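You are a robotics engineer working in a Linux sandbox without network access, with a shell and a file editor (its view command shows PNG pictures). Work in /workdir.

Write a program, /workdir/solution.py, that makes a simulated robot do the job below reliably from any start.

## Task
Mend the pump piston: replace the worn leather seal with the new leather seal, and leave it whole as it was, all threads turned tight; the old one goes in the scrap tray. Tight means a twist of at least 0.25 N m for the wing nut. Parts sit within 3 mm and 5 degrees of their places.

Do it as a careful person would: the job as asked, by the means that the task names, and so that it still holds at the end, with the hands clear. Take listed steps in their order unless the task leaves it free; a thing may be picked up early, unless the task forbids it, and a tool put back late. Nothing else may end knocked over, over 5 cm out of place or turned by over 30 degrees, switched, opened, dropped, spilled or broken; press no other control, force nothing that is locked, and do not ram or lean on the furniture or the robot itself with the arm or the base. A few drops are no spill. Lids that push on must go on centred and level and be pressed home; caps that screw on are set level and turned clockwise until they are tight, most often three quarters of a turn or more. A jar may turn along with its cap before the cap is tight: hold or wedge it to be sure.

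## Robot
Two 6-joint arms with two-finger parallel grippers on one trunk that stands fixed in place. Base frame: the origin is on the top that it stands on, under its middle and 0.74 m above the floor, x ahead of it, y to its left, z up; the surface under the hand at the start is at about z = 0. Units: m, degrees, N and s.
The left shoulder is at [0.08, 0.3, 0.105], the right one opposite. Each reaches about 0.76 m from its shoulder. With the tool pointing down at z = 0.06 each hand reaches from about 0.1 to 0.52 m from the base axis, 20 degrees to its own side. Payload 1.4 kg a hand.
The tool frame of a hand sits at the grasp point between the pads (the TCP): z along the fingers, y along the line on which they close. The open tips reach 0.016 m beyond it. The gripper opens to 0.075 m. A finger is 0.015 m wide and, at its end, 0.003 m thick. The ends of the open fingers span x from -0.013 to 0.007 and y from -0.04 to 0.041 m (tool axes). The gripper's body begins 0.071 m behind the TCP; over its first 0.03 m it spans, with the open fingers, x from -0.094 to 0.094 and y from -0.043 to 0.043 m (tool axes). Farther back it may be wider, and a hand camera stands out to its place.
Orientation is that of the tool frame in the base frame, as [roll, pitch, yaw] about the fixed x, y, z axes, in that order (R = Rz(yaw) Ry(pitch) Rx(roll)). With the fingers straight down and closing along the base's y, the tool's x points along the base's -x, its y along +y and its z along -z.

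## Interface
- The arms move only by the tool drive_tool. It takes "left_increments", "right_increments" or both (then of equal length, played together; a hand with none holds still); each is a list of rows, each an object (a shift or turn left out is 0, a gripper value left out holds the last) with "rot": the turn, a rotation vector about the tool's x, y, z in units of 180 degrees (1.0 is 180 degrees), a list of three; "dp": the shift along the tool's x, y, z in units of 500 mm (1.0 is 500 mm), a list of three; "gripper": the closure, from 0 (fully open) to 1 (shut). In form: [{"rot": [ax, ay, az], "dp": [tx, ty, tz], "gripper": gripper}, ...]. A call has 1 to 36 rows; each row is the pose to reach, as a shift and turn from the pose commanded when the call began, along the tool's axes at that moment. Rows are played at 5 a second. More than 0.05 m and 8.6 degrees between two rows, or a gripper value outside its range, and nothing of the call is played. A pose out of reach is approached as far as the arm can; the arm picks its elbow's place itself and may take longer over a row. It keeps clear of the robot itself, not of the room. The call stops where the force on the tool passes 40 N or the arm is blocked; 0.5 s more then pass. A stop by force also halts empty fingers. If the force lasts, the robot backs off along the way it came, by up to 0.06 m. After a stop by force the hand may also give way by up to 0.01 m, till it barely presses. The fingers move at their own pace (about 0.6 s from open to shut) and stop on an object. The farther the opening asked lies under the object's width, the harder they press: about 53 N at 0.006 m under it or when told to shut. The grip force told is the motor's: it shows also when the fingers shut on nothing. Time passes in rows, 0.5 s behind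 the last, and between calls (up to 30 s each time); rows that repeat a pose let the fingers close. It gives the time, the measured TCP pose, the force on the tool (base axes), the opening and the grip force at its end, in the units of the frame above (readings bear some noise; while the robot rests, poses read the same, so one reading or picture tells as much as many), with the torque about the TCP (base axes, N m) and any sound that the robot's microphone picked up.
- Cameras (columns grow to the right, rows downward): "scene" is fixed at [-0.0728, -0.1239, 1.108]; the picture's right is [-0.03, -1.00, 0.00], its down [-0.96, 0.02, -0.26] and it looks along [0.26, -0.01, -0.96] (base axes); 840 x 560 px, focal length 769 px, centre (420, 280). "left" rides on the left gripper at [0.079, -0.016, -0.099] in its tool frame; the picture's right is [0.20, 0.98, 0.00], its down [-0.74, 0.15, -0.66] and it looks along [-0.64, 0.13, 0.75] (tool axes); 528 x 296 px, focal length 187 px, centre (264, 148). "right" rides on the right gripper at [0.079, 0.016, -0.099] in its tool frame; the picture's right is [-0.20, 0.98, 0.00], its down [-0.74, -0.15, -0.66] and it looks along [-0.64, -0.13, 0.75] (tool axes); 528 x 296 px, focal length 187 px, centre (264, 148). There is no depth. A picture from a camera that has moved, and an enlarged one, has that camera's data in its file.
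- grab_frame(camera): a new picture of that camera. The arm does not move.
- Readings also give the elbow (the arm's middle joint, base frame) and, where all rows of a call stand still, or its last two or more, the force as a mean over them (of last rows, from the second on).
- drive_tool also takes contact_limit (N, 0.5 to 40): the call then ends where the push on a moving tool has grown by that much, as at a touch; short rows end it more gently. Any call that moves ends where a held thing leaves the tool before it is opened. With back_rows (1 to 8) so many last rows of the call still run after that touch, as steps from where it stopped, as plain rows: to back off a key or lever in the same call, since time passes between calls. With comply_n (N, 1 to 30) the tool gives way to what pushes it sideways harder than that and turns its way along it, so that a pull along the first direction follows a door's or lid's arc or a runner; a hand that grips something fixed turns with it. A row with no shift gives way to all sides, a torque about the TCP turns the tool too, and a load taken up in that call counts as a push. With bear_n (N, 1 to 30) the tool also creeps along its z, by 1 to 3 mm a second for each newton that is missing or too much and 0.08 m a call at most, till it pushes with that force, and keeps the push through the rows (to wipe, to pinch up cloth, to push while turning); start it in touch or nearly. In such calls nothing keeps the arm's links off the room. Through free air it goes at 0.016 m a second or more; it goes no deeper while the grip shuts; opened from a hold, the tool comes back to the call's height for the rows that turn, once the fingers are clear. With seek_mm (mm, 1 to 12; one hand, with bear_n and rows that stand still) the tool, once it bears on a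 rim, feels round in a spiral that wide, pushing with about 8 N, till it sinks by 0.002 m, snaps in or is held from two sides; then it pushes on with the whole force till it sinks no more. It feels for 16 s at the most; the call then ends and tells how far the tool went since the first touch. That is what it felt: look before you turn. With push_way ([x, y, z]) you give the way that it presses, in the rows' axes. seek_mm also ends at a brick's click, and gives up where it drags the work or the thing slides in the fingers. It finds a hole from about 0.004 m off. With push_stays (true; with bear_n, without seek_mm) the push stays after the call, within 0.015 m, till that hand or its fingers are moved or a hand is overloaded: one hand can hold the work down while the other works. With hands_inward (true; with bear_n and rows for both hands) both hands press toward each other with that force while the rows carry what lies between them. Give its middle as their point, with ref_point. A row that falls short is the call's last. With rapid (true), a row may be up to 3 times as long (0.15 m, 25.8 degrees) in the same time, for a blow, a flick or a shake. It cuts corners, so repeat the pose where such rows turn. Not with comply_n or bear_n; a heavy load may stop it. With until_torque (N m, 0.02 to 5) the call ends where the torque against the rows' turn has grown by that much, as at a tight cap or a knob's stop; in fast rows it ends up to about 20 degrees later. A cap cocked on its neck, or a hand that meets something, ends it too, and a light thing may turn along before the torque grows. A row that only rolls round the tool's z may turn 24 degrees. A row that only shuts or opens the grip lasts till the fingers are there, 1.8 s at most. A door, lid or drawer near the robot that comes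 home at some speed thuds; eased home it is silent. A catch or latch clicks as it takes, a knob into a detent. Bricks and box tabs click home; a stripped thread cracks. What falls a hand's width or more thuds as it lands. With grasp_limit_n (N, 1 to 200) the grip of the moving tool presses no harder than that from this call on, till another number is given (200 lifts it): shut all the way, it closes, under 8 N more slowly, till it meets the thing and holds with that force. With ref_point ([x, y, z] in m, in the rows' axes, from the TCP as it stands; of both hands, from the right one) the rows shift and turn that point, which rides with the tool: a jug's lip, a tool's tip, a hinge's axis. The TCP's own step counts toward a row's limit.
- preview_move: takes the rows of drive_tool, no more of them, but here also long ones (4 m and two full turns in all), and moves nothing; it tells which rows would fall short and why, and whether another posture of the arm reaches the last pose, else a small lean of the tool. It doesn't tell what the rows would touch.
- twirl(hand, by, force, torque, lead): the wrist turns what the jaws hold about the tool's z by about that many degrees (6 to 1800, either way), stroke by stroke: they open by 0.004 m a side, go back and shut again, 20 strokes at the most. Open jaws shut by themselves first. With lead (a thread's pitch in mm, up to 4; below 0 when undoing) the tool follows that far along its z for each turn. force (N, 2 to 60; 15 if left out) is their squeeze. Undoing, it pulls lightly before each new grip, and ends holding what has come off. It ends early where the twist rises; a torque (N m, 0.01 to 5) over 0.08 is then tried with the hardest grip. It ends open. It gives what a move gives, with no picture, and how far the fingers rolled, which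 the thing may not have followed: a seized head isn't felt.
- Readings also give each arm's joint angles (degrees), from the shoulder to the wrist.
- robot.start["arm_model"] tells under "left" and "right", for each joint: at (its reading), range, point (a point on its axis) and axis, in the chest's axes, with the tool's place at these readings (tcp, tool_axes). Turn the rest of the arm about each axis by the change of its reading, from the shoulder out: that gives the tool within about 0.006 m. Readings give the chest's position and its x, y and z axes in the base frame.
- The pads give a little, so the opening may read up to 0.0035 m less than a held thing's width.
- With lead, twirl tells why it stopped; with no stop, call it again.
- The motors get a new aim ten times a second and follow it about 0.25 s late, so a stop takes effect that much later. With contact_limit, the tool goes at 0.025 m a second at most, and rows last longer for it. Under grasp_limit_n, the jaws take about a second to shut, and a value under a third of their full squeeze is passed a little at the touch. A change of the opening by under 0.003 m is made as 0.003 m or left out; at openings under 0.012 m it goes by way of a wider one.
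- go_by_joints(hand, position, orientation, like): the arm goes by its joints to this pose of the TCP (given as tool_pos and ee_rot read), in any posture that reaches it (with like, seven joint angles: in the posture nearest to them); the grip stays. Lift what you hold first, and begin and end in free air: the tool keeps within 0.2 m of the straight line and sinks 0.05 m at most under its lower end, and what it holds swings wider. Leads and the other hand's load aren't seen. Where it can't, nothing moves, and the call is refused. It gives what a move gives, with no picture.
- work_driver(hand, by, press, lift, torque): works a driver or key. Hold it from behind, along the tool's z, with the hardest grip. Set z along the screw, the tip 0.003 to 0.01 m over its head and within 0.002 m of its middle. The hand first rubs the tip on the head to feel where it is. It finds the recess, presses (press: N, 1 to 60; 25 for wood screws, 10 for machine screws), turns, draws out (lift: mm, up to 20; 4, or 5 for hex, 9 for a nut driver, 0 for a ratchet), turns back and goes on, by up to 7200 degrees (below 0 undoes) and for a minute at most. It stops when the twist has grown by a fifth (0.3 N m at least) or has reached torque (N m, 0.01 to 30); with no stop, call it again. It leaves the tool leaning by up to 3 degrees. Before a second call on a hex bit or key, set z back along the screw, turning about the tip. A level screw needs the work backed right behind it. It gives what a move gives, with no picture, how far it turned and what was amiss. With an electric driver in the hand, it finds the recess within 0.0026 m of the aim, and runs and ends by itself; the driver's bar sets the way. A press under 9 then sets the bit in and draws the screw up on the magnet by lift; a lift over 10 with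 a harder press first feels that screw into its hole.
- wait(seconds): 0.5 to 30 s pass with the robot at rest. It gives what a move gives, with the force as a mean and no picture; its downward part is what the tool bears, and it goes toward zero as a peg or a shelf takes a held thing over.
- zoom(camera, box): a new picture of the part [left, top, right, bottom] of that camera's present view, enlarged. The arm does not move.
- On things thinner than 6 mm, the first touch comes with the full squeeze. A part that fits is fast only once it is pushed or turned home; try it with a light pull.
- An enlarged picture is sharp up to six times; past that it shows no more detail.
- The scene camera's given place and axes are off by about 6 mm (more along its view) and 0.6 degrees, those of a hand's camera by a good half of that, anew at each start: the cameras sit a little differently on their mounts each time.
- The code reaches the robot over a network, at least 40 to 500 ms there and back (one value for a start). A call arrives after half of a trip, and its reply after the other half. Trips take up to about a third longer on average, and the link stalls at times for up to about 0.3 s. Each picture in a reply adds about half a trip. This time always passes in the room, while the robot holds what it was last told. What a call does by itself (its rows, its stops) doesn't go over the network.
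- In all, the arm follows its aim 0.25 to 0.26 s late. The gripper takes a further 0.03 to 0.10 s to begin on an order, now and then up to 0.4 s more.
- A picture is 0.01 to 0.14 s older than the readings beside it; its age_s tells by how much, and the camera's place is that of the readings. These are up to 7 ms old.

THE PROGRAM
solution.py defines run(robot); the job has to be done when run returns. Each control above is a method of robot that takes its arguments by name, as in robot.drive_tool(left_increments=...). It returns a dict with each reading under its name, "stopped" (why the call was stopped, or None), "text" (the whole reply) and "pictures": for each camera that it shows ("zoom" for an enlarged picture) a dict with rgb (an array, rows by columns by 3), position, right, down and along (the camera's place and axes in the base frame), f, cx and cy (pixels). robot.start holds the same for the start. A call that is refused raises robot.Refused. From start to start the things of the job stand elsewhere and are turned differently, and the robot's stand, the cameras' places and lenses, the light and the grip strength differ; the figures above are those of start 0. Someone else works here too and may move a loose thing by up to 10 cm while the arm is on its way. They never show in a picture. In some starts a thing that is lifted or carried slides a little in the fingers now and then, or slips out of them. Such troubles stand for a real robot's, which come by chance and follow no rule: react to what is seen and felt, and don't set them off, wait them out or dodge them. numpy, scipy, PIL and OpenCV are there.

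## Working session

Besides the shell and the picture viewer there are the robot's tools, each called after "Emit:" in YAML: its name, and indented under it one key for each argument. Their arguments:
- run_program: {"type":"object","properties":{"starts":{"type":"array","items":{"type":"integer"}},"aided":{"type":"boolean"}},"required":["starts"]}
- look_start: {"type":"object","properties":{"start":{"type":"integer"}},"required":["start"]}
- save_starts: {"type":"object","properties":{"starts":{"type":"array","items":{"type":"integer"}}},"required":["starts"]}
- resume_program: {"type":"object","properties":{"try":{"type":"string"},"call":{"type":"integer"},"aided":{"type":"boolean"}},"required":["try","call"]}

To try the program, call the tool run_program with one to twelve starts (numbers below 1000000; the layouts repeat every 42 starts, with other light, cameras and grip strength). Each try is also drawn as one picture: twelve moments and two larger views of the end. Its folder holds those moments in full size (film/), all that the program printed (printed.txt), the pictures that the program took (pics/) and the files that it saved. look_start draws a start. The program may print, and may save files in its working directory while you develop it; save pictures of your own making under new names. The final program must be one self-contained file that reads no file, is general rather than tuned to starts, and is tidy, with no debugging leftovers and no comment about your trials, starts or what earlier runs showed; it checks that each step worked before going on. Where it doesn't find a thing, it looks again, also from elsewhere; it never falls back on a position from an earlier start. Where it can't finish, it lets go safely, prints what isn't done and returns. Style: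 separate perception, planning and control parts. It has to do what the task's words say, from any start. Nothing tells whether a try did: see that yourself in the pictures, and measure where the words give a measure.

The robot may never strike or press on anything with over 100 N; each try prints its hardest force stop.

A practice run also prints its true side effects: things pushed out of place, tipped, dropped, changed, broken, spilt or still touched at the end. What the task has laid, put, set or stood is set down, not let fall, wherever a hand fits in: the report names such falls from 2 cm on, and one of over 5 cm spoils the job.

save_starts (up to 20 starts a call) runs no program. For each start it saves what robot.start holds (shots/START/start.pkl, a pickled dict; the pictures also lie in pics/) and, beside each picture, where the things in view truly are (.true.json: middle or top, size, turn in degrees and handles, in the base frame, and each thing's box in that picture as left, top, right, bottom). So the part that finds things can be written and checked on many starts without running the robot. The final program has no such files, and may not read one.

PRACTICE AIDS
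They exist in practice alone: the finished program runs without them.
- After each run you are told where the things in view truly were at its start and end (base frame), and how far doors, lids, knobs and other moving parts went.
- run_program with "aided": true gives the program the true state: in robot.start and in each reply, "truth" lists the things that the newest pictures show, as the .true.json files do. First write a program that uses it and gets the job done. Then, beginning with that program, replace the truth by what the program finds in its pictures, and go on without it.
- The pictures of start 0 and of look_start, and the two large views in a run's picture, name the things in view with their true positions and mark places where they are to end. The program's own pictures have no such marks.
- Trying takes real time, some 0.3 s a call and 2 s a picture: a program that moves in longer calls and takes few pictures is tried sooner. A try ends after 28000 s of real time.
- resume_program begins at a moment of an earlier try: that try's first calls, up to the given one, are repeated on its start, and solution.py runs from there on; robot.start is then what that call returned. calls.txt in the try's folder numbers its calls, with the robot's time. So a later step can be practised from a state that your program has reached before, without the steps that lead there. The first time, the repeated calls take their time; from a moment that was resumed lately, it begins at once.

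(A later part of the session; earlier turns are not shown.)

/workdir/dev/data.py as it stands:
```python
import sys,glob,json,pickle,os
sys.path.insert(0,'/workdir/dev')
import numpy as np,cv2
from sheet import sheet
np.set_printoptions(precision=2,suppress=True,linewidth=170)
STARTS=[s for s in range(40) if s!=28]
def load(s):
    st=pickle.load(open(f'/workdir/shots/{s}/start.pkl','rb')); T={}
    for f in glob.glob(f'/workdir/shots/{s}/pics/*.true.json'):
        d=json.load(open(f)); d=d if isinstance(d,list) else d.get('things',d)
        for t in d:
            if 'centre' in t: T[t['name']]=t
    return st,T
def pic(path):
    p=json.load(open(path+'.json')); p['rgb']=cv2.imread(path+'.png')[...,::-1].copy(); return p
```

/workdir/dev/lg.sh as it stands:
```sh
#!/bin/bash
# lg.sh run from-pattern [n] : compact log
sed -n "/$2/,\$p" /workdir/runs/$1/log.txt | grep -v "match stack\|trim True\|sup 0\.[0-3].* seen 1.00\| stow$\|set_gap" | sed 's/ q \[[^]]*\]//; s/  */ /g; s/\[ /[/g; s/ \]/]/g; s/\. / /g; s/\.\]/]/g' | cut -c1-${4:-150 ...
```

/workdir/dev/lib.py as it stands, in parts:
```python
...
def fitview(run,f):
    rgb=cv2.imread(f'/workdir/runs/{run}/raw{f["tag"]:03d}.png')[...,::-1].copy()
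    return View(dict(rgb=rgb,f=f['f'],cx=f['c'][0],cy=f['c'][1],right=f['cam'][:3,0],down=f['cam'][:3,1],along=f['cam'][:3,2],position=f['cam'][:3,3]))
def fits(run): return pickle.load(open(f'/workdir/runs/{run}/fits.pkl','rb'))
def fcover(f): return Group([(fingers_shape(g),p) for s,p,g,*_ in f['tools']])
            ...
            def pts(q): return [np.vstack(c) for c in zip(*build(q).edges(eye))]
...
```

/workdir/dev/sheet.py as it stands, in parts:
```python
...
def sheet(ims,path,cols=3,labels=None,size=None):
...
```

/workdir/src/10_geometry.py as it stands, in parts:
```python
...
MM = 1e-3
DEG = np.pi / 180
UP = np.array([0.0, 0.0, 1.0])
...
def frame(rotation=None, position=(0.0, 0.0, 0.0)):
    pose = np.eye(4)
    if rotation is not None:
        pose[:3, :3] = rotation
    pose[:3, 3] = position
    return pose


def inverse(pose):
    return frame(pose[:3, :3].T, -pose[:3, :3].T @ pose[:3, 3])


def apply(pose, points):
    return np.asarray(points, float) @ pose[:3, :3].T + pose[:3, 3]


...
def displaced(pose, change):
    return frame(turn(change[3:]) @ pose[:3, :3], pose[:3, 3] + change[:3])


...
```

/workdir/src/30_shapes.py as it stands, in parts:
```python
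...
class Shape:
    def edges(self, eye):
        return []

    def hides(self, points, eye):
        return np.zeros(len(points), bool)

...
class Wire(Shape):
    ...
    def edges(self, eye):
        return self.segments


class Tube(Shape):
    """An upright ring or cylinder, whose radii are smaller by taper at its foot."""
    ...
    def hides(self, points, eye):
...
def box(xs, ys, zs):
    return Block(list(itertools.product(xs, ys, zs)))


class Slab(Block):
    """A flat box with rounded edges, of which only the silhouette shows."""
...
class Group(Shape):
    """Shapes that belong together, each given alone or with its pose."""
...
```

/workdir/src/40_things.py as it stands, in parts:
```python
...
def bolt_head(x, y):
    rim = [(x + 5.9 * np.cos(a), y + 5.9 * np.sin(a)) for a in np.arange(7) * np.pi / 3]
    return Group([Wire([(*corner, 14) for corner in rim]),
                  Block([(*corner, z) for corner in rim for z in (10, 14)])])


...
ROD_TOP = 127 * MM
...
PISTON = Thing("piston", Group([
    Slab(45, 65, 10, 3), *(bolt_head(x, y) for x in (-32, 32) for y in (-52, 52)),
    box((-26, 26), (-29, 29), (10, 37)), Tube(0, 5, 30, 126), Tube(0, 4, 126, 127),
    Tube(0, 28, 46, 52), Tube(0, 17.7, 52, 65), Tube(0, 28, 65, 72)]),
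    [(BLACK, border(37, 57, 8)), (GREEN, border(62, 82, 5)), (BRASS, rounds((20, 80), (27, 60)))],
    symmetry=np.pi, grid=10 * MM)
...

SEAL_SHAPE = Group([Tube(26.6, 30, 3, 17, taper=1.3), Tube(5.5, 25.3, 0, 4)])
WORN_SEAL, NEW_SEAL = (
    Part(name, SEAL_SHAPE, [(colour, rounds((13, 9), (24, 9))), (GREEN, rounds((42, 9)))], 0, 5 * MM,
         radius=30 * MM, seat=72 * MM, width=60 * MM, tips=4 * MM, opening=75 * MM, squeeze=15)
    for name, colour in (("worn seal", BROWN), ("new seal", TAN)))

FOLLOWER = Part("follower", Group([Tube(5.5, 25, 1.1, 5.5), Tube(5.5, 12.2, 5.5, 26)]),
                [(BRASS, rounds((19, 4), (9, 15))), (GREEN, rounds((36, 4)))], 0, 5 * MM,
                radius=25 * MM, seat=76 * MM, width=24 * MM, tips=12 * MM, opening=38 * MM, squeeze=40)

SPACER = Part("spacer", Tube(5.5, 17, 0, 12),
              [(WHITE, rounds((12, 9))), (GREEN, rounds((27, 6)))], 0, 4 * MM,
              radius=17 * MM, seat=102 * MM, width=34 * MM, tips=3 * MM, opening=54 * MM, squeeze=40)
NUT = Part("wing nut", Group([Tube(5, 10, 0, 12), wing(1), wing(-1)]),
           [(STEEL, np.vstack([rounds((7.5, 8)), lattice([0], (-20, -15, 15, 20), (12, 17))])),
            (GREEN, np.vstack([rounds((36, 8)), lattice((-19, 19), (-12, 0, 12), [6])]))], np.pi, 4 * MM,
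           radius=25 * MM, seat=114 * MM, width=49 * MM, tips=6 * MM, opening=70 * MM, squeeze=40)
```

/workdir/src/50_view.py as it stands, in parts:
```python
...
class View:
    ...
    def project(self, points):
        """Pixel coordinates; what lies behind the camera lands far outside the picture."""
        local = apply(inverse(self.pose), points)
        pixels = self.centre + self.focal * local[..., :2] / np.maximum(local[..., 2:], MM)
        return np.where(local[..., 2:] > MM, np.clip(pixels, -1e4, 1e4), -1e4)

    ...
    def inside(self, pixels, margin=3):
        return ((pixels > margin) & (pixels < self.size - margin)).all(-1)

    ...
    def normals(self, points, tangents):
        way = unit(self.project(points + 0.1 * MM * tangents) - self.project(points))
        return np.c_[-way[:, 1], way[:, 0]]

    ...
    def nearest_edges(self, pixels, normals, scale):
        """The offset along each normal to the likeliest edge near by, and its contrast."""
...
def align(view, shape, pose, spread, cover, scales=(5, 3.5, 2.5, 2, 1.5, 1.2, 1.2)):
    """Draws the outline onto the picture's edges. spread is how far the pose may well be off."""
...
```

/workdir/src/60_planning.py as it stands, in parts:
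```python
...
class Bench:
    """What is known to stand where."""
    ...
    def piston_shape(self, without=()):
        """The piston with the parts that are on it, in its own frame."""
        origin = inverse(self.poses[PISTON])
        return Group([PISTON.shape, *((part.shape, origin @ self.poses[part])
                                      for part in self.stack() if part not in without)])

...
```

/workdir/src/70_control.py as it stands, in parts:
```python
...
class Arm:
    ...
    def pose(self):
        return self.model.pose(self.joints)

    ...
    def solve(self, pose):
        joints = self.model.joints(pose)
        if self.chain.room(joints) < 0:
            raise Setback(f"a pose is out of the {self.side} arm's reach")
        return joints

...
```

```bash
cd /workdir && dev/lg.sh 015_start1 "scrap worn" 70; echo; dev/lg.sh 015_start0 "lifts_off" 200 | tail -22
```

```text
333.2 #142 scrap worn seal
333.2 #142 choose worn seal .
333.2 #142 -> (left 0.611)
333.2 #142 take worn seal 0.611
340.4 #143 glide l n10 err [0.8 -0.7 -3.6] at [284 94 134] F[0 -0 0] Tz -0.02 gap 75.0/0
340.4 #143 close_on worn seal [310.2 70.1 72] -0.743 [7.5 0 20.2]
342.8 #144 glide l n5 err [0.4 -1.5 3] at [306 72 98] F[1 0 1] Tz -0.03 gap 75.0/0
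347.8 #147 shut F[1 -0 1] Tz 0.01 gap 58.9/11
350.4 #148 glide l n6 err [0.9 0.6 -1.5] at [307 74 153] F[2 0 -0] Tz 0.04 gap 58.9/10
350.4 #149 match seal pic 149 sup 0.60 seen 0.97 at [310.4 70.1 134.3] d [-0.2 -0.1 0.8 1 1.9 -0]
350.4 #149 see_held True grip [6.5 -0.2 18.7] tilt 2.2 at [310.4 70.1 134.3]
357.1 #150 glide l n16 err [-2.2 1.5 2.3] at [323 -162 101] F[-1 -0 1] Tz 0.04 gap 58.9/10
357.1 #150 see_on_table scrap tray
357.1 #151 match tray pic 151 sup 0.64 seen 0.74 at [348.3 -198.7 -9.1] d [-7 2.1 -9.1 0.1 0.1 0.4]
357.1 #151 match tray pic 151 sup 0.23 seen 0.68 at [356.3 -152.6 -1.9] d [1 -1.9 -1.9 -0 0.1 0.2]
357.1 #151 match tray pic 151 sup 0.20 seen 0.76 at [321.3 -209.9 -0.2] d [16 10.8 -0.2 0.1 -0 2.8]
357.1 #151 -> True
357.1 #151 set_down St[348 -199 -5]
361.5 #152 glide l n5 err [0.2 3.5 -10.7] at [348 -189 43] F[7 -10 2] Tz 0.00 gap 58.9/10
361.5 #153 match seal pic 153 sup 0.56 seen 0.98 at [348.3 -194.9 24] d [0.1 -0.2 -0.1 -0.1 -0 -0]
361.5 #153 see_held True grip [6.4 -0.1 18.9] tilt 1.6 at [348.3 -194.9 24]
364.9 #154 glide l n4 err [0.9 -3.9 14.9] at [349 -196 26] F[1 -2 4] Tz 0.04 gap 58.7/10
367.1 #155 glide l n4 err [0.2 0.1 -5.7] at [349 -196 61] F[-2 5 -3] Tz -0.03 gap 58.7/9
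367.1 #155 SETBACK in set_down something is in the way of the worn seal
367.1 #155 recover
367.1 #155 retreat
368.5 #156 park left
368.5 #157 match seal pic 157 sup 0.64 seen 0.97 at [349.5 -202.2 42.4] d [0 0.5 0.8 0.4 -0.2 0]
368.5 #157 see_held True grip [6.3 -0.1 18] tilt 0.9 at [349.5 -202.2 42.4]
368.5 #157 set_down St[350 290 0]
375.5 #158 glide l n20 err [1.5 0.1 0.9] at [346 292 49] F[-0 1 1] Tz 0.01 gap 58.7/10
375.5 #159 match seal pic 159 sup 0.58 seen 0.96 at [351.1 290.2 31.1] d [-0.6 -0 0.1 0.1 0.2 0]
375.5 #159 see_held True grip [6.7 -0.3 17.5] tilt 0.1 at [351.1 290.2 31.1]
378.9 #160 glide l n5 err [0.1 -0.7 2] at [345 291 18] F[0 0 2] Tz -0.09 gap 58.7/9
378.9 #160 let_go
382.9 #162 glide l n5 err [1.1 -1.2 1.4] at [315 299 63] F[-2 -0 -1] Tz -0.09 gap 74.7/0
382.9 #162 see_on_table worn seal
382.9 #163 match seal pic 163 sup 0.71 seen 1.00 at [351.1 290.1 -0.9] d [5.8 -4.3 -0.9 0.7 0.2 -0]
382.9 #163 match seal pic 163 sup 0.71 seen 1.00 at [351.1 290.1 -0.9] d [-14.2 10.7 -0.9 0.7 0.2 0]
382.9 #163 -> True
382.9 #163 scrap worn seal
382.9 #163 choose worn seal .
382.9 #163 -> (left 0.506)
382.9 #163 take worn seal 0.506
388.6 #164 glide l n3 err [-0.4 -0.6 -2.5] at [320 290 66] F[-2 1 -2] Tz -0.07 gap 74.7/0
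388.6 #164 see_on_table worn seal
388.6 #165 match seal pic 165 sup 0.74 seen 1.00 at [351.1 291 -1] d [-5 5.9 -1 0.7 0.2 -0]
388.6 #165 -> True
388.6 #165 close_on worn seal [351.1 291 -1] -0.034 [6.3 0 20.6]
392.3 #166 glide l n5 err [0.2 -0.8 2] at [347 290 24] F[-1 0 1] Tz 0.04 gap 74.7/0
397.6 #169 shut F[-1 -1 0] Tz 0.00 gap 59.8/14
399.8 #170 glide l n3 err [0.7 -0.1 1.4] at [347 291 51] F[-2 0 -0] Tz 0.01 gap 59.8/14
399.8 #171 match seal pic 171 sup 0.63 seen 1.00 at [352 291.3 30.5] d [-0.1 0.2 0.1 0.8 0.4 0]
399.8 #171 see_held True grip [5.8 0.2 20.3] tilt 0.8 at [352 291.3 30.5]
406.8 #172 glide l n15 err [0.2 -4.2 1.8] at [316 -145 77] F[1 -2 0] Tz -0.09 gap 59.8/14
406.8 #172 see_on_table scrap tray
406.8 #173 match tray pic 173 sup 0.84 seen 0.65 at [350.3 -209.5 1.9] d [12 -10.8 1.9 -0.4 0.1 0.2]
406.8 #173 match tray pic 173 sup 0.23 seen 0.78 at [353.9 -172.4 -5.3] d [-14.4 -13.8 -5.3 0 0.2 -4.7]
406.8 #173 match tray pic 173 sup 0.36 seen 0.57 at [343.3 -351.4 6] d [25 -82.7 6 -0.3 0.2 -1.2]
406.8 #173 -> True
406.8 #173 set_down St[345 -200 6]
406.8 #173 SETBACK in set_down the left hand has no room for the worn seal
406.8 #173 recover
406.8 #173 retreat
409.8 #174 park left
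409.8 #175 match seal pic 175 sup 0.63 seen 1.00 at [320.3 -153.3 57.5] d [-0.1 0 0 -0.1 0.1 -0]
409.8 #175 see_held True grip [5.8 0.2 20.3] tilt 12.4 at [320.3 -153.3 57.5]
409.8 #175 set_down St[350 290 0]
416.9 #176 glide l n15 err [-1.4 -1.3 0.9] at [344 289 52] F[-2 0 1] Tz 0.07 gap 59.8/14
416.9 #177 match seal pic 177 sup 0.62 seen 1.00 at [348.8 289 30.9] d [0.1 0.1 -0 0.1 0.1 0]

204.8 #93 -> True
204.8 #93 put_aside spacer
204.8 #93 choose spacer .
204.8 #93 -> (None None)
204.8 #93 SETBACK in put_aside no hand can take the spacer
204.8 #93 recover
204.8 #93 retreat
214.2 #96 glide r n5 err [-0.5 0 -2.1] at [250 -49 124] F[1 3 -1] Tz -0.05 gap 75.0/0
214.2 #96 put_aside spacer
214.2 #96 choose spacer .
214.2 #96 -> (None None)
214.2 #96 SETBACK in put_aside no hand can take the spacer
214.2 #96 recover
214.2 #96 retreat
222.1 #99 glide r n5 err [0.3 1.1 -3.2] at [242 -53 175] F[1 0 -0] Tz -0.04 gap 75.0/0
222.1 #99 put_aside spacer
222.1 #99 choose spacer .
222.1 #99 -> (None None)
222.1 #99 SETBACK in put_aside no hand can take the spacer
222.1 #99 end; real 367 cpu 25
222.1 #99 left errors [0 0 0 0 0 0 0 0 0 0 0 0 0 0 0] lead [0.42 1.11 1.2 1.1 1.15 1 0.4 0.85 0.68 1.15 1.15 1] break [1.7 1.7 1.7 1.7 1.7 1.7]
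222.1 #99 right errors [-0.41 -0.08 0.03 -0.88 0.38 0.84 -0.77 0.49 -0.17 -0.17 0.17 -0.29 -0.03 -0.14 0.14] lead [0.62 0.91 1.4 1.35 1.05 1.36 0.59 0
```

```bash
cd /workdir && cat > dev/t.py <<'E'
from lib import *
st,T=load(10)
for k,t in T.items(): print(k,{a:b for a,b in t.items() if a not in('name','box')})
ims=[]
for run,tags in (('015_start8',(143,133,131,184)),('015_start1',(151,173)),('015_start10',(391,397))):
    for t in tags: ims.append(cv2.imread(f'runs/{run}/fit{t:03d}.jpg')[...,::-1])
sheet(ims,'view/a.png',2,size=(800,448))
E
python dev/t.py | cut -c1-260
```

```text
piston body {'centre': [0.31, 0.07, 0.059], 'size': [0.057, 0.057, 0.026], 'yaw': -90.0, 'tilt': 0, 'foot_top_z': [0.046, 0.072]}
new leather seal {'centre': [0.335, 0.187, 0.009], 'size': [0.061, 0.061, 0.017], 'yaw': 5.0, 'tilt': 0, 'foot_top_z': [0.0, 0.017]}
follower {'centre': [0.31, 0.07, 0.089], 'size': [0.05, 0.05, 0.026], 'yaw': -90.0, 'tilt': 0, 'foot_top_z': [0.076, 0.102]}
spacer {'centre': [0.31, 0.07, 0.108], 'size': [0.035, 0.035, 0.012], 'yaw': -90.0, 'tilt': 0, 'foot_top_z': [0.102, 0.114]}
wing nut {'centre': [0.31, 0.07, 0.126], 'size': [0.05, 0.02, 0.023], 'yaw': -90.0, 'tilt': 0, 'foot_top_z': [0.114, 0.137]}
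worn leather seal {'centre': [0.31, 0.07, 0.081], 'size': [0.061, 0.061, 0.017], 'yaw': -90.0, 'tilt': 0, 'foot_top_z': [0.072, 0.089]}
scrap tray {'centre': [0.34, -0.2, 0.015], 'size': [0.13, 0.11, 0.03], 'yaw': -90.0, 'tilt': 0, 'foot_top_z': [0.0, 0.03]}
pump barrel {'centre': [0.64, -0.43, 0.108], 'size': [0.106, 0.106, 0.215], 'yaw': -90.0, 'tilt': 0, 'foot_top_z': [0.0, 0.215]}
leaflet {'centre': [0.591, 0.039, 0.133], 'size': [0.42, 0.193, 0.265], 'yaw': -109.0, 'tilt': 0, 'foot_top_z': [0.0, 0.265]}
tallow tin {'centre': [0.68, 0.49, 0.023], 'size': [0.082, 0.082, 0.045], 'yaw': -80.0, 'tilt': 0, 'foot_top_z': [0.0, 0.045]}
bench oiler {'centre': [0.67, 0.61, 0.086], 'size': [0.08, 0.08, 0.172], 'yaw': -60.0, 'tilt': 0, 'foot_top_z': [0.0, 0.172]}
```

View /workdir/view/a.png

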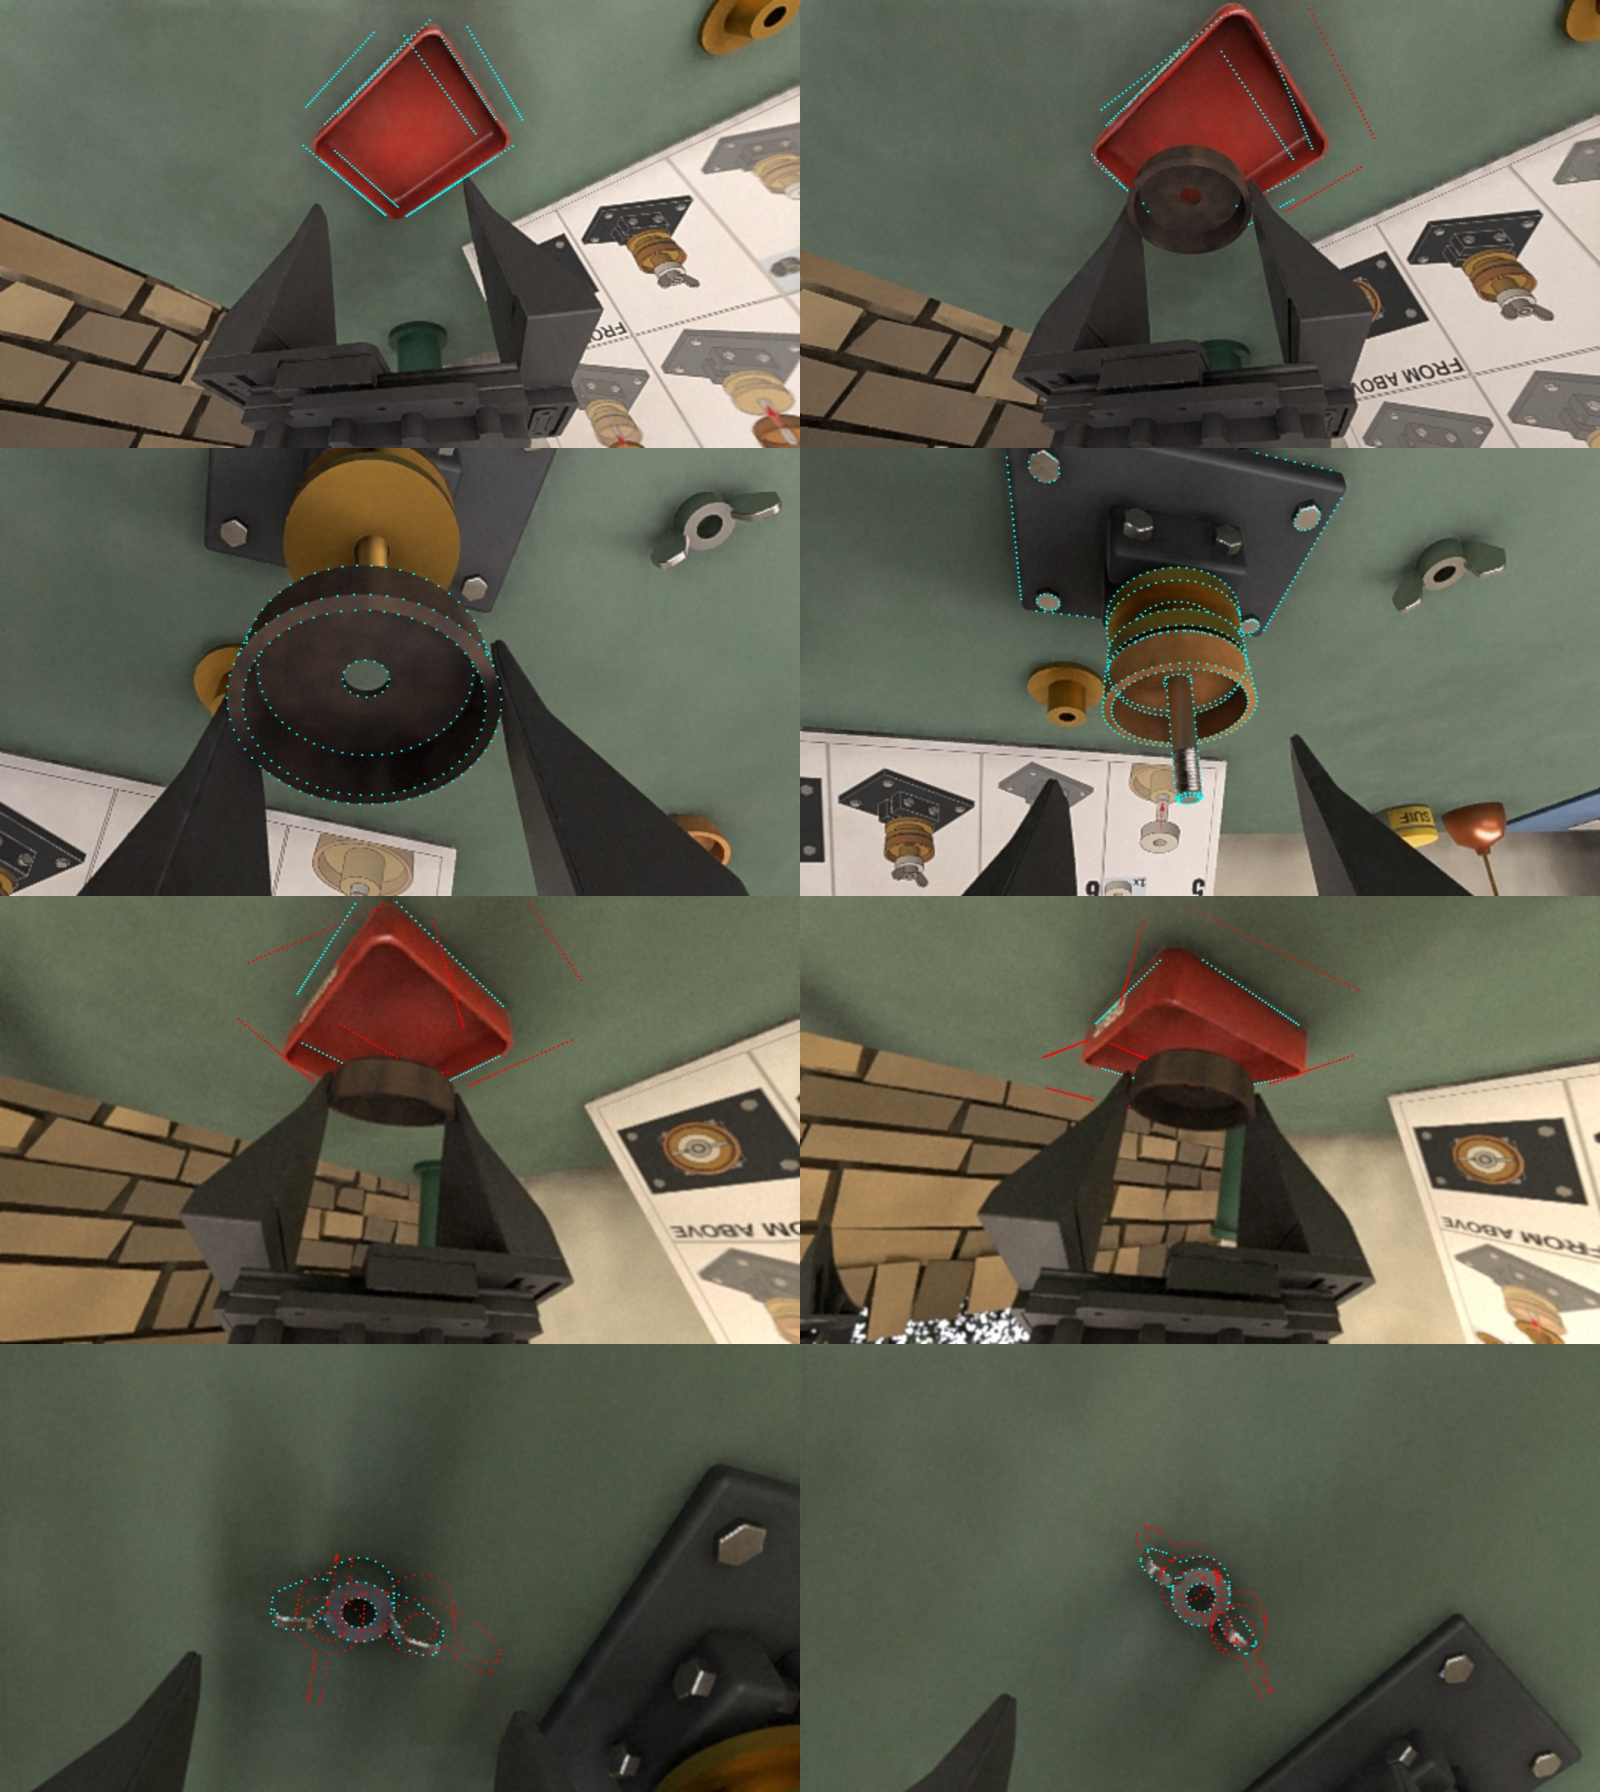

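```bash
cd /workdir && cat > dev/t.py <<'E'
from lib import *
import collections
def stack(p,state,yaw=0,h=114):
    seal=Group([Tube(p[0],p[1],p[2],17,taper=p[3]),Tube(p[4],p[5],0,p[6])])
    fol=Group([Tube(5.5,p[7],p[8],p[9]),Tube(5.5,p[10],p[9],26)])
    sp=Tube(5.5,p[11],0,12)
    pis=Group([Slab(p[12],p[13],10,3),*(bolt_head(x,y) for x in (-p[14],p[14]) for y in (-p[15],p[15])),box((-26,26),(-29,29),(10,37)),Tube(0,p[16],30,p[17]),Tube(0,p[18],p[17],p[19]),Tube(0,p[20],46,p[21]),Tube(0,p[22],p[21],p[23]),Tube(0,p[20],p[23],72)])
    m=[pis]+[(s,frame(None,UP*z*MM)) for s,z in ((seal,72),(fol,76),(sp,102))[:state]]
    return Group(m)
p0=[26.6,30,3,1.3,5.5,25.3,4, 24.5,1.8,6,12, 17, 45,65,32,52, 5,126,4,127,28,52,17.7,65]
cases=[];states=[]
for run in ('015_start8','015_start10','015_start1','015_start0'):
    n=collections.Counter()
    for f in fits(run):
        if f['name']!='stack' or f['support']<0.6 or f['tag']<8: continue
        P=f['poses']; rod=P['piston'][:3,3]; on=[k for k,v in P.items() if k not in('piston','leaflet','scrap tray') and np.linalg.norm((v[:3,3]-rod)[:2])<0.01]
        state=len([k for k in on if k!='wing nut']); held=[t for t in f['tools'] if t[3]]
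        key=(state,bool(held),'wing nut' in on); n[key]+=1
        if n[key]>(6 if key==(3,False,True) else 2): continue
        cov=[fcover(f)]+[({t.name:t for t in (NEW_SEAL,FOLLOWER,SPACER,NUT)}[t[3]].shape,t[1]@t[4]) for t in held]
        if 'wing nut' in on: cov.append((Tube(0,25,0,30),frame(None,f['pose'][:3,3]+UP*0.114)))
        cases.append((fitview(run,f),f['pose'],Group(cov))); states.append(state)
print(collections.Counter(states))
def refine2(build,p0,cases,states,prior):
    p=np.array(p0,float); poses=[c[1] for c in cases]
    for scale in (2,1.5,1.5,1.2):
        H=np.diag(1/prior**2); g=(np.array(p0)-p)/prior**2; sup=[]
        B={s:[build(p,s)]+[build(p+1e-4*e,s) for e in np.eye(len(p))] for s in set(states)}
        for i,(v,_,cover) in enumerate(cases):
            sh=B[states[i]]; m=align(v,sh[0],poses[i],np.r_[[3*MM]*3,[1*DEG]*3],cover,(scale,scale)); poses[i]=T=m.pose; sup.append(m.support)
            eye=apply(inverse(T),v.eye); pts=lambda s:[np.vstack(c) for c in zip(*s.edges(eye))]
            X,t=pts(sh[0]); ok=~sh[0].hides(X,eye)&~cover.hides(apply(T,X),v.eye)&v.inside(v.project(apply(T,X)))
            W=apply(T,X[ok]); u=v.project(W); n=v.normals(W,t[ok]@T[:3,:3].T); off,c=v.nearest_edges(u,n,scale)
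            w=np.minimum(c/10,1)*(c>2)/(1+(off/(0.5*scale))**2); J=[]
            for s in sh[1:]:
                X2=pts(s)[0]; J.append(((v.project(apply(T,X2[ok]))-u)*n).sum(1)/1e-4 if len(X2)==len(X) else 0*off)
            for k in range(6): J.append(((v.project(apply(displaced(T,np.eye(6)[k]*1e-6),X[ok]))-u)*n).sum(1)/1e-6)
            J=np.array(J).T; A=J.T*w@J; b=J.T*w@off; N=len(p)
            S=A[:N,N:]@np.linalg.inv(A[N:,N:]); H+=A[:N,:N]-S@A[N:,:N]; g+=b[:N]-S@b[N:]
        p=p+np.linalg.solve(H,g); print(np.mean(sup))
    for a,b,c,d in zip('s_in s_out s_low s_taper s_hole s_fr s_floor f_r f_low f_top f_hub sp_r px py bx by rod_r rod_z tip_r tip_z body_r z1 neck z2'.split(),p0,p,np.sqrt(np.diag(np.linalg.inv(H)))): print(a,b,'%.2f %.2f'%(c,d),end=' | ')
refine2(stack,p0,cases,states,np.ones(len(p0)))
E
time python dev/t.py
```

```text
Counter({3: 28, 1: 7, 2: 6, 0: 4})
0.8196350135799836
0.8323054490439158
0.8337709124486872
0.8356193983699701
s_in 26.6 26.52 0.05 | s_out 30 29.90 0.06 | s_low 3 3.04 0.12 | s_taper 1.3 1.21 0.05 | s_hole 5.5 5.63 0.11 | s_fr 25.3 25.48 0.07 | s_floor 4 4.48 0.15 | f_r 24.5 24.45 0.05 | f_low 1.8 1.87 0.63 | f_top 6 6.00 1.00 | f_hub 12 11.92 0.04 | sp_r 17 17.17 0.05 | px 45 44.81 0.07 | py 65 64.90 0.08 | bx 32 31.97 0.06 | by 52 51.84 0.07 | rod_r 5 4.95 0.04 | rod_z 126 125.70 0.14 | tip_r 4 3.89 0.07 | tip_z 127 127.07 0.13 | body_r 28 27.82 0.05 | z1 52 51.80 0.08 | neck 17.7 17.72 0.18 | z2 65 64.94 0.07 | 
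real	0m18.111s
user	0m17.694s
sys	0m0.144s
```

```bash
cd /workdir && python - <<'E'
p='src/40_things.py'; s=open(p).read()
s=s.replace("Group([Tube(5.5, 25, 1.1, 5.5), Tube(5.5, 12.2, 5.5, 26)])","Group([Tube(5.5, 24.5, 1.8, 6), Tube(5.5, 12, 6, 26)])")
s=s.replace("Tube(5.5, 17, 0, 12)","Tube(5.5, 17.2, 0, 12)").replace("Tube(5.5, 25.3, 0, 4)","Tube(5.5, 25.5, 0, 4.4)")
open(p,'w').write(s)
E
cat > dev/t.py <<'E'
from lib import *
for run in ('015_start8','015_start10','015_start0','015_start1'):
    F=fits(run); out=[]
    for a,f in zip(F,F[1:]):
        if f['name']=='nut' and a['name']=='stack' and a['tag']==f['tag'] and not any(t[3] for t in f['tools']):
            v=fitview(run,f); b=Bench(); b.poses={t:f['poses'][t.name] for t in (PISTON,WORN_SEAL,NEW_SEAL,FOLLOWER,SPACER,NUT)}
            sh=b.piston_shape([NUT]); va=fitview(run,a); st=align(va,sh,a['pose'],np.r_[[4*MM]*3,[0.6*DEG]*3],fcover(a))
            # work in the stack picture's frame
            foot=apply(st.pose,UP*ROD_TOP)-UP*ROD_TOP
            cov=Group([fcover(a),(sh,st.pose)]); r=[]
            for xy in (0.7,0.03):
                g=frame(f['pose'][:3,:3],np.r_[foot[:2],f['pose'][2,3]])
                m=align(va,NUT.shape,g,np.r_[xy*MM,xy*MM,4*MM,(1 if xy>0.1 else 0.05)*DEG,(1 if xy>0.1 else 0.05)*DEG,10*DEG],cov); r+=[(m.pose[2,3]-foot[2])*1e3,m.support]
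            out.append(r)
    out=np.array(out); print(run); print(out[:,0].round(1)); print(out[:,2].round(1)); print(out[:,3].round(2))
E
time python dev/t.py
```

```text
015_start8
[114.2 114.5 115.  115.7 116.1 116.7 117.6 118.6 119.2 119.7 120.8 121.2 122.2 123.  122.9 123.8 123.3 122.4 121.5 120.7 120.  119.3 118.3 117.5 116.9 116.2 115.7]
[114.  114.1 114.4 115.2 115.7 116.5 117.3 118.3 119.  119.7 120.4 121.1 121.9 122.6 122.8 123.8 123.2 122.4 121.5 120.8 120.  119.4 118.4 117.7 116.9 116.1 115.5]
[0.81 0.75 0.81 0.7  0.73 0.78 0.77 0.73 0.75 0.76 0.71 0.82 0.74 0.79 0.6  0.77 0.81 0.8  0.84 0.8  0.79 0.8  0.8  0.78 0.81 0.79 0.74]
015_start10
[114.  114.6 114.4 115.2 116.  116.5 116.8 118.1 118.9 119.5 120.1 121.1 121.5 122.  123.  122.9 123.1 122.7 122.5 123.1 122.8 122.7 123.  123.1 123.  123.1 123.2 123.1
 122.9 122.7 122.8 123.  122.6 122.6 122.7 122.7]
[114.  114.2 114.2 115.1 115.7 116.3 117.1 117.9 118.7 119.5 120.2 121.  121.7 122.3 122.9 122.7 123.4 122.7 122.6 123.4 122.6 122.7 123.  123.3 122.8 122.8 123.4 123.3
 122.8 122.7 122.9 122.8 122.6 122.7 122.6 122.7]
[0.75 0.66 0.81 0.82 0.76 0.83 0.74 0.79 0.79 0.77 0.78 0.8  0.82 0.84 0.77 0.82 0.75 0.85 0.72 0.71 0.8  0.75 0.77 0.78 0.76 0.77 0.77 0.81 0.75 0.8  0.77 0.74 0.8
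 0.83 0.76 0.77]
015_start0
[114.3 114.4 114.8 115.4 116.1 116.6 117.3 118.2 119.  119.7 120.4 121.  121.9 122.6]
[114.1 114.1 114.6 115.2 116.  116.7 117.4 118.3 119.1 119.9 120.6 121.3 122.  122.7]
[0.74 0.7  0.77 0.81 0.74 0.72 0.71 0.73 0.72 0.71 0.74 0.7  0.76 0.75]
015_start1
[113.9 113.9 114.5 115.5 116.  116.7 117.4 118.3 118.9 119.6 120.3 121.1 122.  122.7 123.3 123.3 122.9]
[114.  114.1 114.3 115.1 115.7 116.4 117.1 118.  118.7 119.5 120.2 121.1 121.8 122.5 123.3 123.1 122.8]
[0.79 0.75 0.78 0.82 0.79 0.78 0.79 0.76 0.76 0.75 0.77 0.83 0.79 0.77 0.81 0.82 0.75]
real	0m17.066s
user	0m16.625s
sys	0m0.192s
```

```bash
cd /workdir && grep -A1 "lifts_off" runs/015_start10/log.txt | grep glide | sed 's/  */ /g' | cut -c1-150 | head -30; grep -A1 "lifts_off" runs/015_start1/log.txt | grep glide | sed 's/  */ /g' | cut -c1-150; grep -A1 "lifts_off" runs/015_start0/log.txt | grep glide | sed 's/  */ /g' | cut -c1-150;  dev/lg.sh 015_start10 "scrap worn" 400 | grep -v "match\|see_held" | head -60
```

```text
132.2 #70 glide l n2 err [ 0.6 -0.6 -5.7] q [ 0. 1. 0. -0. -0. 0.] at [311. 74. 145.] F[ 1. -2. -1.] Tz -0.02 gap 48.4/38
142.2 #76 glide l n2 err [ 0.3 -0.9 -5.7] q [ 0. 1.1 -0.1 0.1 -0.1 -0.1] at [311. 74. 145.] F[ 3. -2. -1.] Tz 0.03 gap 48.4/37
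152.1 #82 glide l n2 err [ 0.8 -0.6 -5.7] q [-0. 0.9 0.1 -0.1 -0. 0.1] at [311. 75. 146.] F[ 2. -2. -0.] Tz -0.06 gap 48.4/38
162.0 #88 glide l n2 err [ 0.7 -0.5 -5.6] q [-0.1 0.9 0.1 -0.1 -0.1 -0.1] at [311. 74. 147.] F[ 4. -2. 1.] Tz -0.03 gap 48.4/38
172.0 #94 glide l n2 err [ 0.8 -0.6 -4. ] q [-0. 0.8 -0.1 0. -0. 0.1] at [311. 74. 148.] F[ 3. -1. 0.] Tz 0.00 gap 48.4/37
181.9 #100 glide l n2 err [ 0.8 -0.5 -3.9] q [-0. 0.8 -0.1 0. -0. 0. ] at [311. 75. 149.] F[ 2. -1. 0.] Tz 0.02 gap 48.4/38
191.9 #106 glide l n2 err [ 0.9 -0.3 -4.2] q [-0.1 0.7 0.1 -0.2 -0. -0.1] at [311. 75. 148.] F[ 3. -2. 0.] Tz 0.03 gap 48.4/38
201.8 #112 glide l n2 err [ 0.8 -0. -3.8] q [-0.1 0.7 -0. 0. -0.1 -0.1] at [311. 75. 151.] F[ 3. -2. 2.] Tz 0.02 gap 48.4/38
211.8 #118 glide l n2 err [ 0.5 -0.2 -4.3] q [-0. 0.7 0.1 -0.1 -0. 0. ] at [312. 76. 150.] F[ 1. -2. -0.] Tz 0.02 gap 48.4/37
222.7 #125 glide l n2 err [ 0.4 -0.2 -3.9] q [-0.1 0.7 0. -0. -0.1 -0.1] at [311. 75. 150.] F[ 2. -2. 1.] Tz 0.03 gap 48.4/38
232.6 #131 glide l n2 err [ 0.4 -0.1 -3.9] q [-0.1 0.6 0.1 -0. -0.1 -0. ] at [311. 75. 151.] F[ 1. -1. -1.] Tz 0.00 gap 48.4/38
242.6 #137 glide l n2 err [ 0.6 -0.3 -4.4] q [-0. 0.8 -0. 0. -0. 0. ] at [311. 75. 149.] F[ 1. 1. -0.] Tz -0.02 gap 48.4/38
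252.7 #143 glide l n2 err [ 0.6 -0.6 -2.8] q [ 0. 0.5 0. -0.1 -0. -0. ] at [311. 75. 152.] F[ 3. -3. 1.] Tz -0.01 gap 48.4/38
262.7 #149 glide l n2 err [ 0.7 -0.8 -4.7] q [ 0. 1. -0.2 0.1 -0. 0. ] at [311. 74. 148.] F[ 3. -2. 0.] Tz -0.02 gap 48.5/37
272.8 #155 glide l n2 err [ 0.6 -0. -4.1] q [-0.1 0.7 0.1 -0.1 -0.1 -0.1] at [312. 76. 151.] F[ 3. -2. 1.] Tz 0.00 gap 48.4/38
282.7 #161 glide l n2 err [ 0.9 -0.4 -3.9] q [-0. 0.8 -0.1 0. -0. -0. ] at [312. 75. 149.] F[ 1. -2. -0.] Tz -0.04 gap 48.4/38
292.7 #167 glide l n2 err [ 0.2 -0.5 -3.7] q [ 0. 0.6 0.1 -0.1 -0. -0.1] at [311. 75. 149.] F[ 2. -1. -2.] Tz -0.03 gap 48.4/38
303.4 #173 glide l n2 err [ 0.9 0.1 -4.3] q [-0.2 0.7 0.1 -0.1 -0.1 -0.1] at [312. 75. 151.] F[ 1. -1. -0.] Tz 0.01 gap 48.4/34
313.4 #179 glide l n2 err [ 0.8 0.1 -4.1] q [-0.2 0.7 0.1 -0.1 -0.1 -0. ] at [312. 76. 151.] F[ 2. -2. 1.] Tz 0.01 gap 48.4/38
323.9 #185 glide l n2 err [ 0.6 -0.1 -4. ] q [-0.1 0.8 -0.1 0.1 -0. -0. ] at [311. 75. 151.] F[ 4. -3. 1.] Tz 0.02 gap 48.4/35
333.8 #191 glide l n2 err [ 0.6 -0.4 -4. ] q [-0.1 0.7 -0. -0. -0.1 0.1] at [312. 76. 151.] F[ 1. -2. -1.] Tz 0.06 gap 48.4/38
344.3 #197 glide l n2 err [ 0.7 -0.5 -4.1] q [-0. 0.8 -0. -0. -0. 0. ] at [311. 75. 150.] F[ 3. -2. -1.] Tz 0.02 gap 48.4/35
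354.2 #203 glide l n2 err [ 0.7 -0.6 -4.3] q [-0. 0.8 -0.1 0.1 -0. 0.1] at [312. 75. 151.] F[ 1. -1. -1.] Tz 0.01 gap 48.4/38
364.3 #209 glide l n2 err [ 1. 0.3 -4. ] q [-0.2 0.7 0. -0. -0.1 -0.1] at [312. 76. 150.] F[ 1. -2. -0.] Tz 0.00 gap 48.4/38
374.2 #215 glide l n2 err [ 0.5 -0.4 -4.2] q [-0. 0.7 0.1 -0.1 -0. -0.1] at [311. 75. 150.] F[ 2. -2. -0.] Tz -0.01 gap 48.4/38
384.2 #221 glide l n2 err [ 0.5 -0.4 -4.1] q [-0. 0.7 0. -0. -0. 0. ] at [312. 76. 149.] F[ 1. -1. -1.] Tz -0.05 gap 48.4/38
395.1 #228 glide l n2 err [ 0.6 -0.5 -2.5] q [-0. 0.5 -0. -0.1 -0. -0. ] at [311. 75. 150.] F[ 3. -3. 2.] Tz 0.01 gap 48.4/38
152.3 #61 glide l n2 err [ 1.2 -0.2 -5.9] q [-0.1 1.1 -0. -0.1 -0.1 -0.1] at [310. 70. 140.] F[ 4. -4. 0.] Tz 0.00 gap 48.4/38
165.7 #67 glide l n2 err [ 0.9 -0.2 -5.8] q [-0.1 0.9 0.2 -0.2 -0. -0. ] at [310. 70. 141.] F[ 4. -5. 2.] Tz -0.02 gap 48.4/37
179.2 #73 glide l n2 err [ 0.8 -0.3 -5.8] q [-0.1 1.1 -0.1 0.1 -0.1 0.1] at [310. 70. 142.] F[ 4. -3. 0.] Tz -0.01 gap 48.4/37
193.0 #79 glide l n2 err [ 0.9 -0.3 -5.7] q [-0.1 1. 0. -0. -0. 0.1] at [309. 69. 143.] F[ 4. -3. 0.] Tz 0.04 gap 48.4/37
206.3 #85 glide l n2 err [ 0.8 -0.4 -5.7] q [-0.1 1. 0. -0. -0.1 0.1] at [309. 69. 144.] F[ 3. -2. -0.] Tz -0.02 gap 48.4/37
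219.8 #91 glide l n2 err [ 0.1 -0.3 -2.7] q [0.1 0.5 0. 0. 0.1 0.1] at [309. 69. 149.] F[ 1. -0. -1.] Tz -0.01 gap 48.4/38
233.5 #97 glide l n2 err [ 0.3 -0.6 -3.2] q [ 0. 0.5 0.1 -0.1 -0. -0.1] at [309. 69. 150.] F[-0. 0. -2.] Tz -0.01 gap 48.4/35
246.5 #103 glide l n2 err [ 0.5 -0.2 -2.8] q [-0. 0.4 0.1 -0.2 0. -0.1] at [310. 70. 149.] F[1. 0. 0.] Tz -0.05 gap 48.4/38
259.8 #109 glide l n2 err [ 0. -0.9 -2.1] q [ 0.1 0.5 -0.1 0. -0.1 -0. ] at [309. 68. 149.] F[ 2. -1. 0.] Tz -0.05 gap 48.4/37
140.8 #60 glide r n2 err [ 0.9 0.6 -5.9] q [-0.1 1.7 0.2 -0.1 -0.1 -0.2] at [ 208. -177. 144.] F[ 4. 4. -2.] Tz -0.02 gap 48.3/36
154.0 #67 glide r n2 err [ 0.8 0.8 -5.9] q [ 0. 1.7 0.2 -0.2 -0. 0.1] at [ 208. -177. 144.] F[ 4. 2. -3.] Tz 0.03 gap 48.3/37
166.0 #73 glide r n2 err [ 1. 1. -5.9] q [ 0. 1.7 0.2 -0.2 0. -0. ] at [ 209. -177. 144.] F[5. 4. 0.] Tz 0.04 gap 48.3/37
178.0 #79 glide r n2 err [ 1. 0.7 -5.9] q [-0. 1.5 0.3 -0.3 0. -0.1] at [ 209. -177. 145.] F[ 5. 4. -0.] Tz 0.01 gap 48.3/36
190.1 #85 glide r n2 err [ 0.3 -0. -0.2] q [-0.1 -0. 0. -0.1 -0. 0.1] at [ 208. -178. 151.] F[1. 0. 1.] Tz 0.00 gap 48.3/36
450.2 #263 scrap worn seal
450.2 #263 choose worn seal .
450.2 #263 -> (right 0.384)
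457.6 #264 glide l n19 err [-2.4 0.6 3.7] at [75 499 226] F[0 0 1] Tz 0.11 gap 75.0/0
457.6 #264 calibrate
463.8 #265 glide r n26 err [-2.8 1.2 0.8] at [273 20 199] F[-1 0 1] Tz -0.06 gap 75.0/0
466.8 #267 glide r n6 err [0.8 -1.3 2.6] at [296 42 188] F[-3 -4 -3] Tz -0.06 gap 75.0/0
469.9 #269 glide r n6 err [-0.3 -2.7 -6.7] at [293 55 153] F[0 1 0] Tz -0.04 gap 75.0/0
476.6 #271 glide r n23 err [-0.3 -0.3 -4.3] at [302 50 154] F[3 3 2] Tz 0.09 gap 75.0/0
479.3 #273 glide r n6 err [0.4 -0.2 2] at [294 48 179] F[-0 -2 -1] Tz -0.07 gap 75.0/0
482.1 #275 glide r n6 err [0.3 0.4 1.3] at [301 58 162] F[-2 -2 -2] Tz -0.01 gap 75.0/0
482.1 #276 take worn seal 0.384
484.3 #277 glide r n4 err [-0.8 -1.6 -2.1] at [298 54 142] F[3 3 3] Tz -0.06 gap 75.0/0
484.3 #277 close_on worn seal [312.1 75.6 72] 0.980 [5 0 20.8]
486.3 #278 glide r n5 err [-0.2 -2.3 -0.2] at [310 71 95] F[-1 -2 0] Tz 0.05 gap 75.0/0
489.9 #281 shut F[-0 1 0] Tz -0.03 gap 59.9/14
492.1 #282 glide r n6 err [0.7 1.2 2.1] at [311 74 159] F[-3 -5 -4] Tz 0.02 gap 59.9/14
495.5 #284 glide r n8 err [-0.9 -2.5 -0.9] at [349 -197 102] F[-1 -1 -1] Tz 0.08 gap 59.9/14
495.5 #284 see_on_table scrap tray
495.5 #285 -> True
495.5 #285 set_down St[330 -198 -1]
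498.7 #286 glide r n6 err [-2.7 -1 0.9] at [325 -200 62] F[-2 -1 -0] Tz 0.07 gap 59.9/14
501.1 #288 glide r n6 err [1.8 1.3 4] at [330 -198 23] F[1 1 5] Tz 0.02 gap 59.9/14
501.1 #288 let_go
504.1 #290 glide r n5 err [1 -0 1.7] at [310 -206 75] F[-2 -1 -0] Tz 0.05 gap 74.9/0
504.1 #291 fit new seal
504.1 #291 choose new seal .
504.1 #291 -> (left 0.262)
509.8 #292 glide r n19 err [-0.1 0.5 2.8] at [87 -474 216] F[1 0 2] Tz -0.05 gap 74.9/0
509.8 #292 take new seal 0.262
519.1 #294 glide l n19 err [2.5 -0.3 0.9] at [342 209 75] F[1 0 0] Tz -0.02 gap 75.0/0
519.1 #294 see_on_table new seal
519.1 #295 -> True
519.1 #295 close_on new seal [332 193.9 -2] -1.676 [3.6 0 20.7]
521.5 #296 glide l n5 err [-0.9 -0.4 0.6] at [331 195 22] F[-0 0 -1] Tz 0.03 gap 75.0/0
524.1 #298 shut F[0 1 1] Tz 0.00 gap 58.9/15
525.7 #299 glide l n3 err [-1.6 0.8 -2.6] at [330 196 47] F[2 -0 -1] Tz -0.01 gap 58.9/15
525.7 #300 put_on_rod
525.7 #300 start_on_rod -0.727 0.005
529.6 #301 glide l n13 err [-2.3 -1.5 -1.6] at [308 76 154] F[1 -2 -0] Tz 0.00 gap 58.9/13
529.6 #301 line_up -0.727
531.1 #303 glide l n1 err [0.7 -1.3 -0.7] at [311 77 151] F[5 -4 4] Tz 0.02 gap 58.9/13
539.0 #311 trim False err [0 -0 0.3]
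541.4 #315 -> [311.8 75.2 0.4]
543.1 #316 glide l n2 err [-0.4 0.1 1.1] at [311 76 142] F[1 -1 2] Tz 0.05 gap 58.9/13
543.1 #317 -> [311.6 75.1 0]
546.2 #318 glide l n9 err [-0.7 -0 2.7] at [309 77 93] F[1 -1 2] Tz 0.04 gap 58.9/13
546.2 #318 let_go
549.2 #320 glide l n5 err [0.5 -0.1 -1.5] at [298 87 144] F[1 -2 -0] Tz -0.03 gap 74.9/0
549.2 #321 fit follower
549.2 #321 choose follower .
549.2 #321 -> (left 0.262)
549.2 #321 take follower 0.262
553.0 #322 glide l n7 err [-2.1 3.9 -1.8] at [417 167 76] F[-1 -0 -0] Tz 0.01 gap 38.9/0
553.0 #322 see_on_table follower
553.0 #323 -> True
553.0 #323 close_on follower [432.7 156.3 -4.1] -0.365 [5.7 0 28.5]
555.4 #324 glide l n5 err [0.7 -0.3 3.3] at [432 157 30] F[0 -0 1] Tz -0.04 gap 38.9/0
560.4 #328 shut F[0 0 -0] Tz 0.03 gap 23.5/34
562.0 #329 glide l n3 err [-1.5 0.6 -9] at [429 158 46] F[2 -1 -2] Tz 0.00 gap 23.5/34
```

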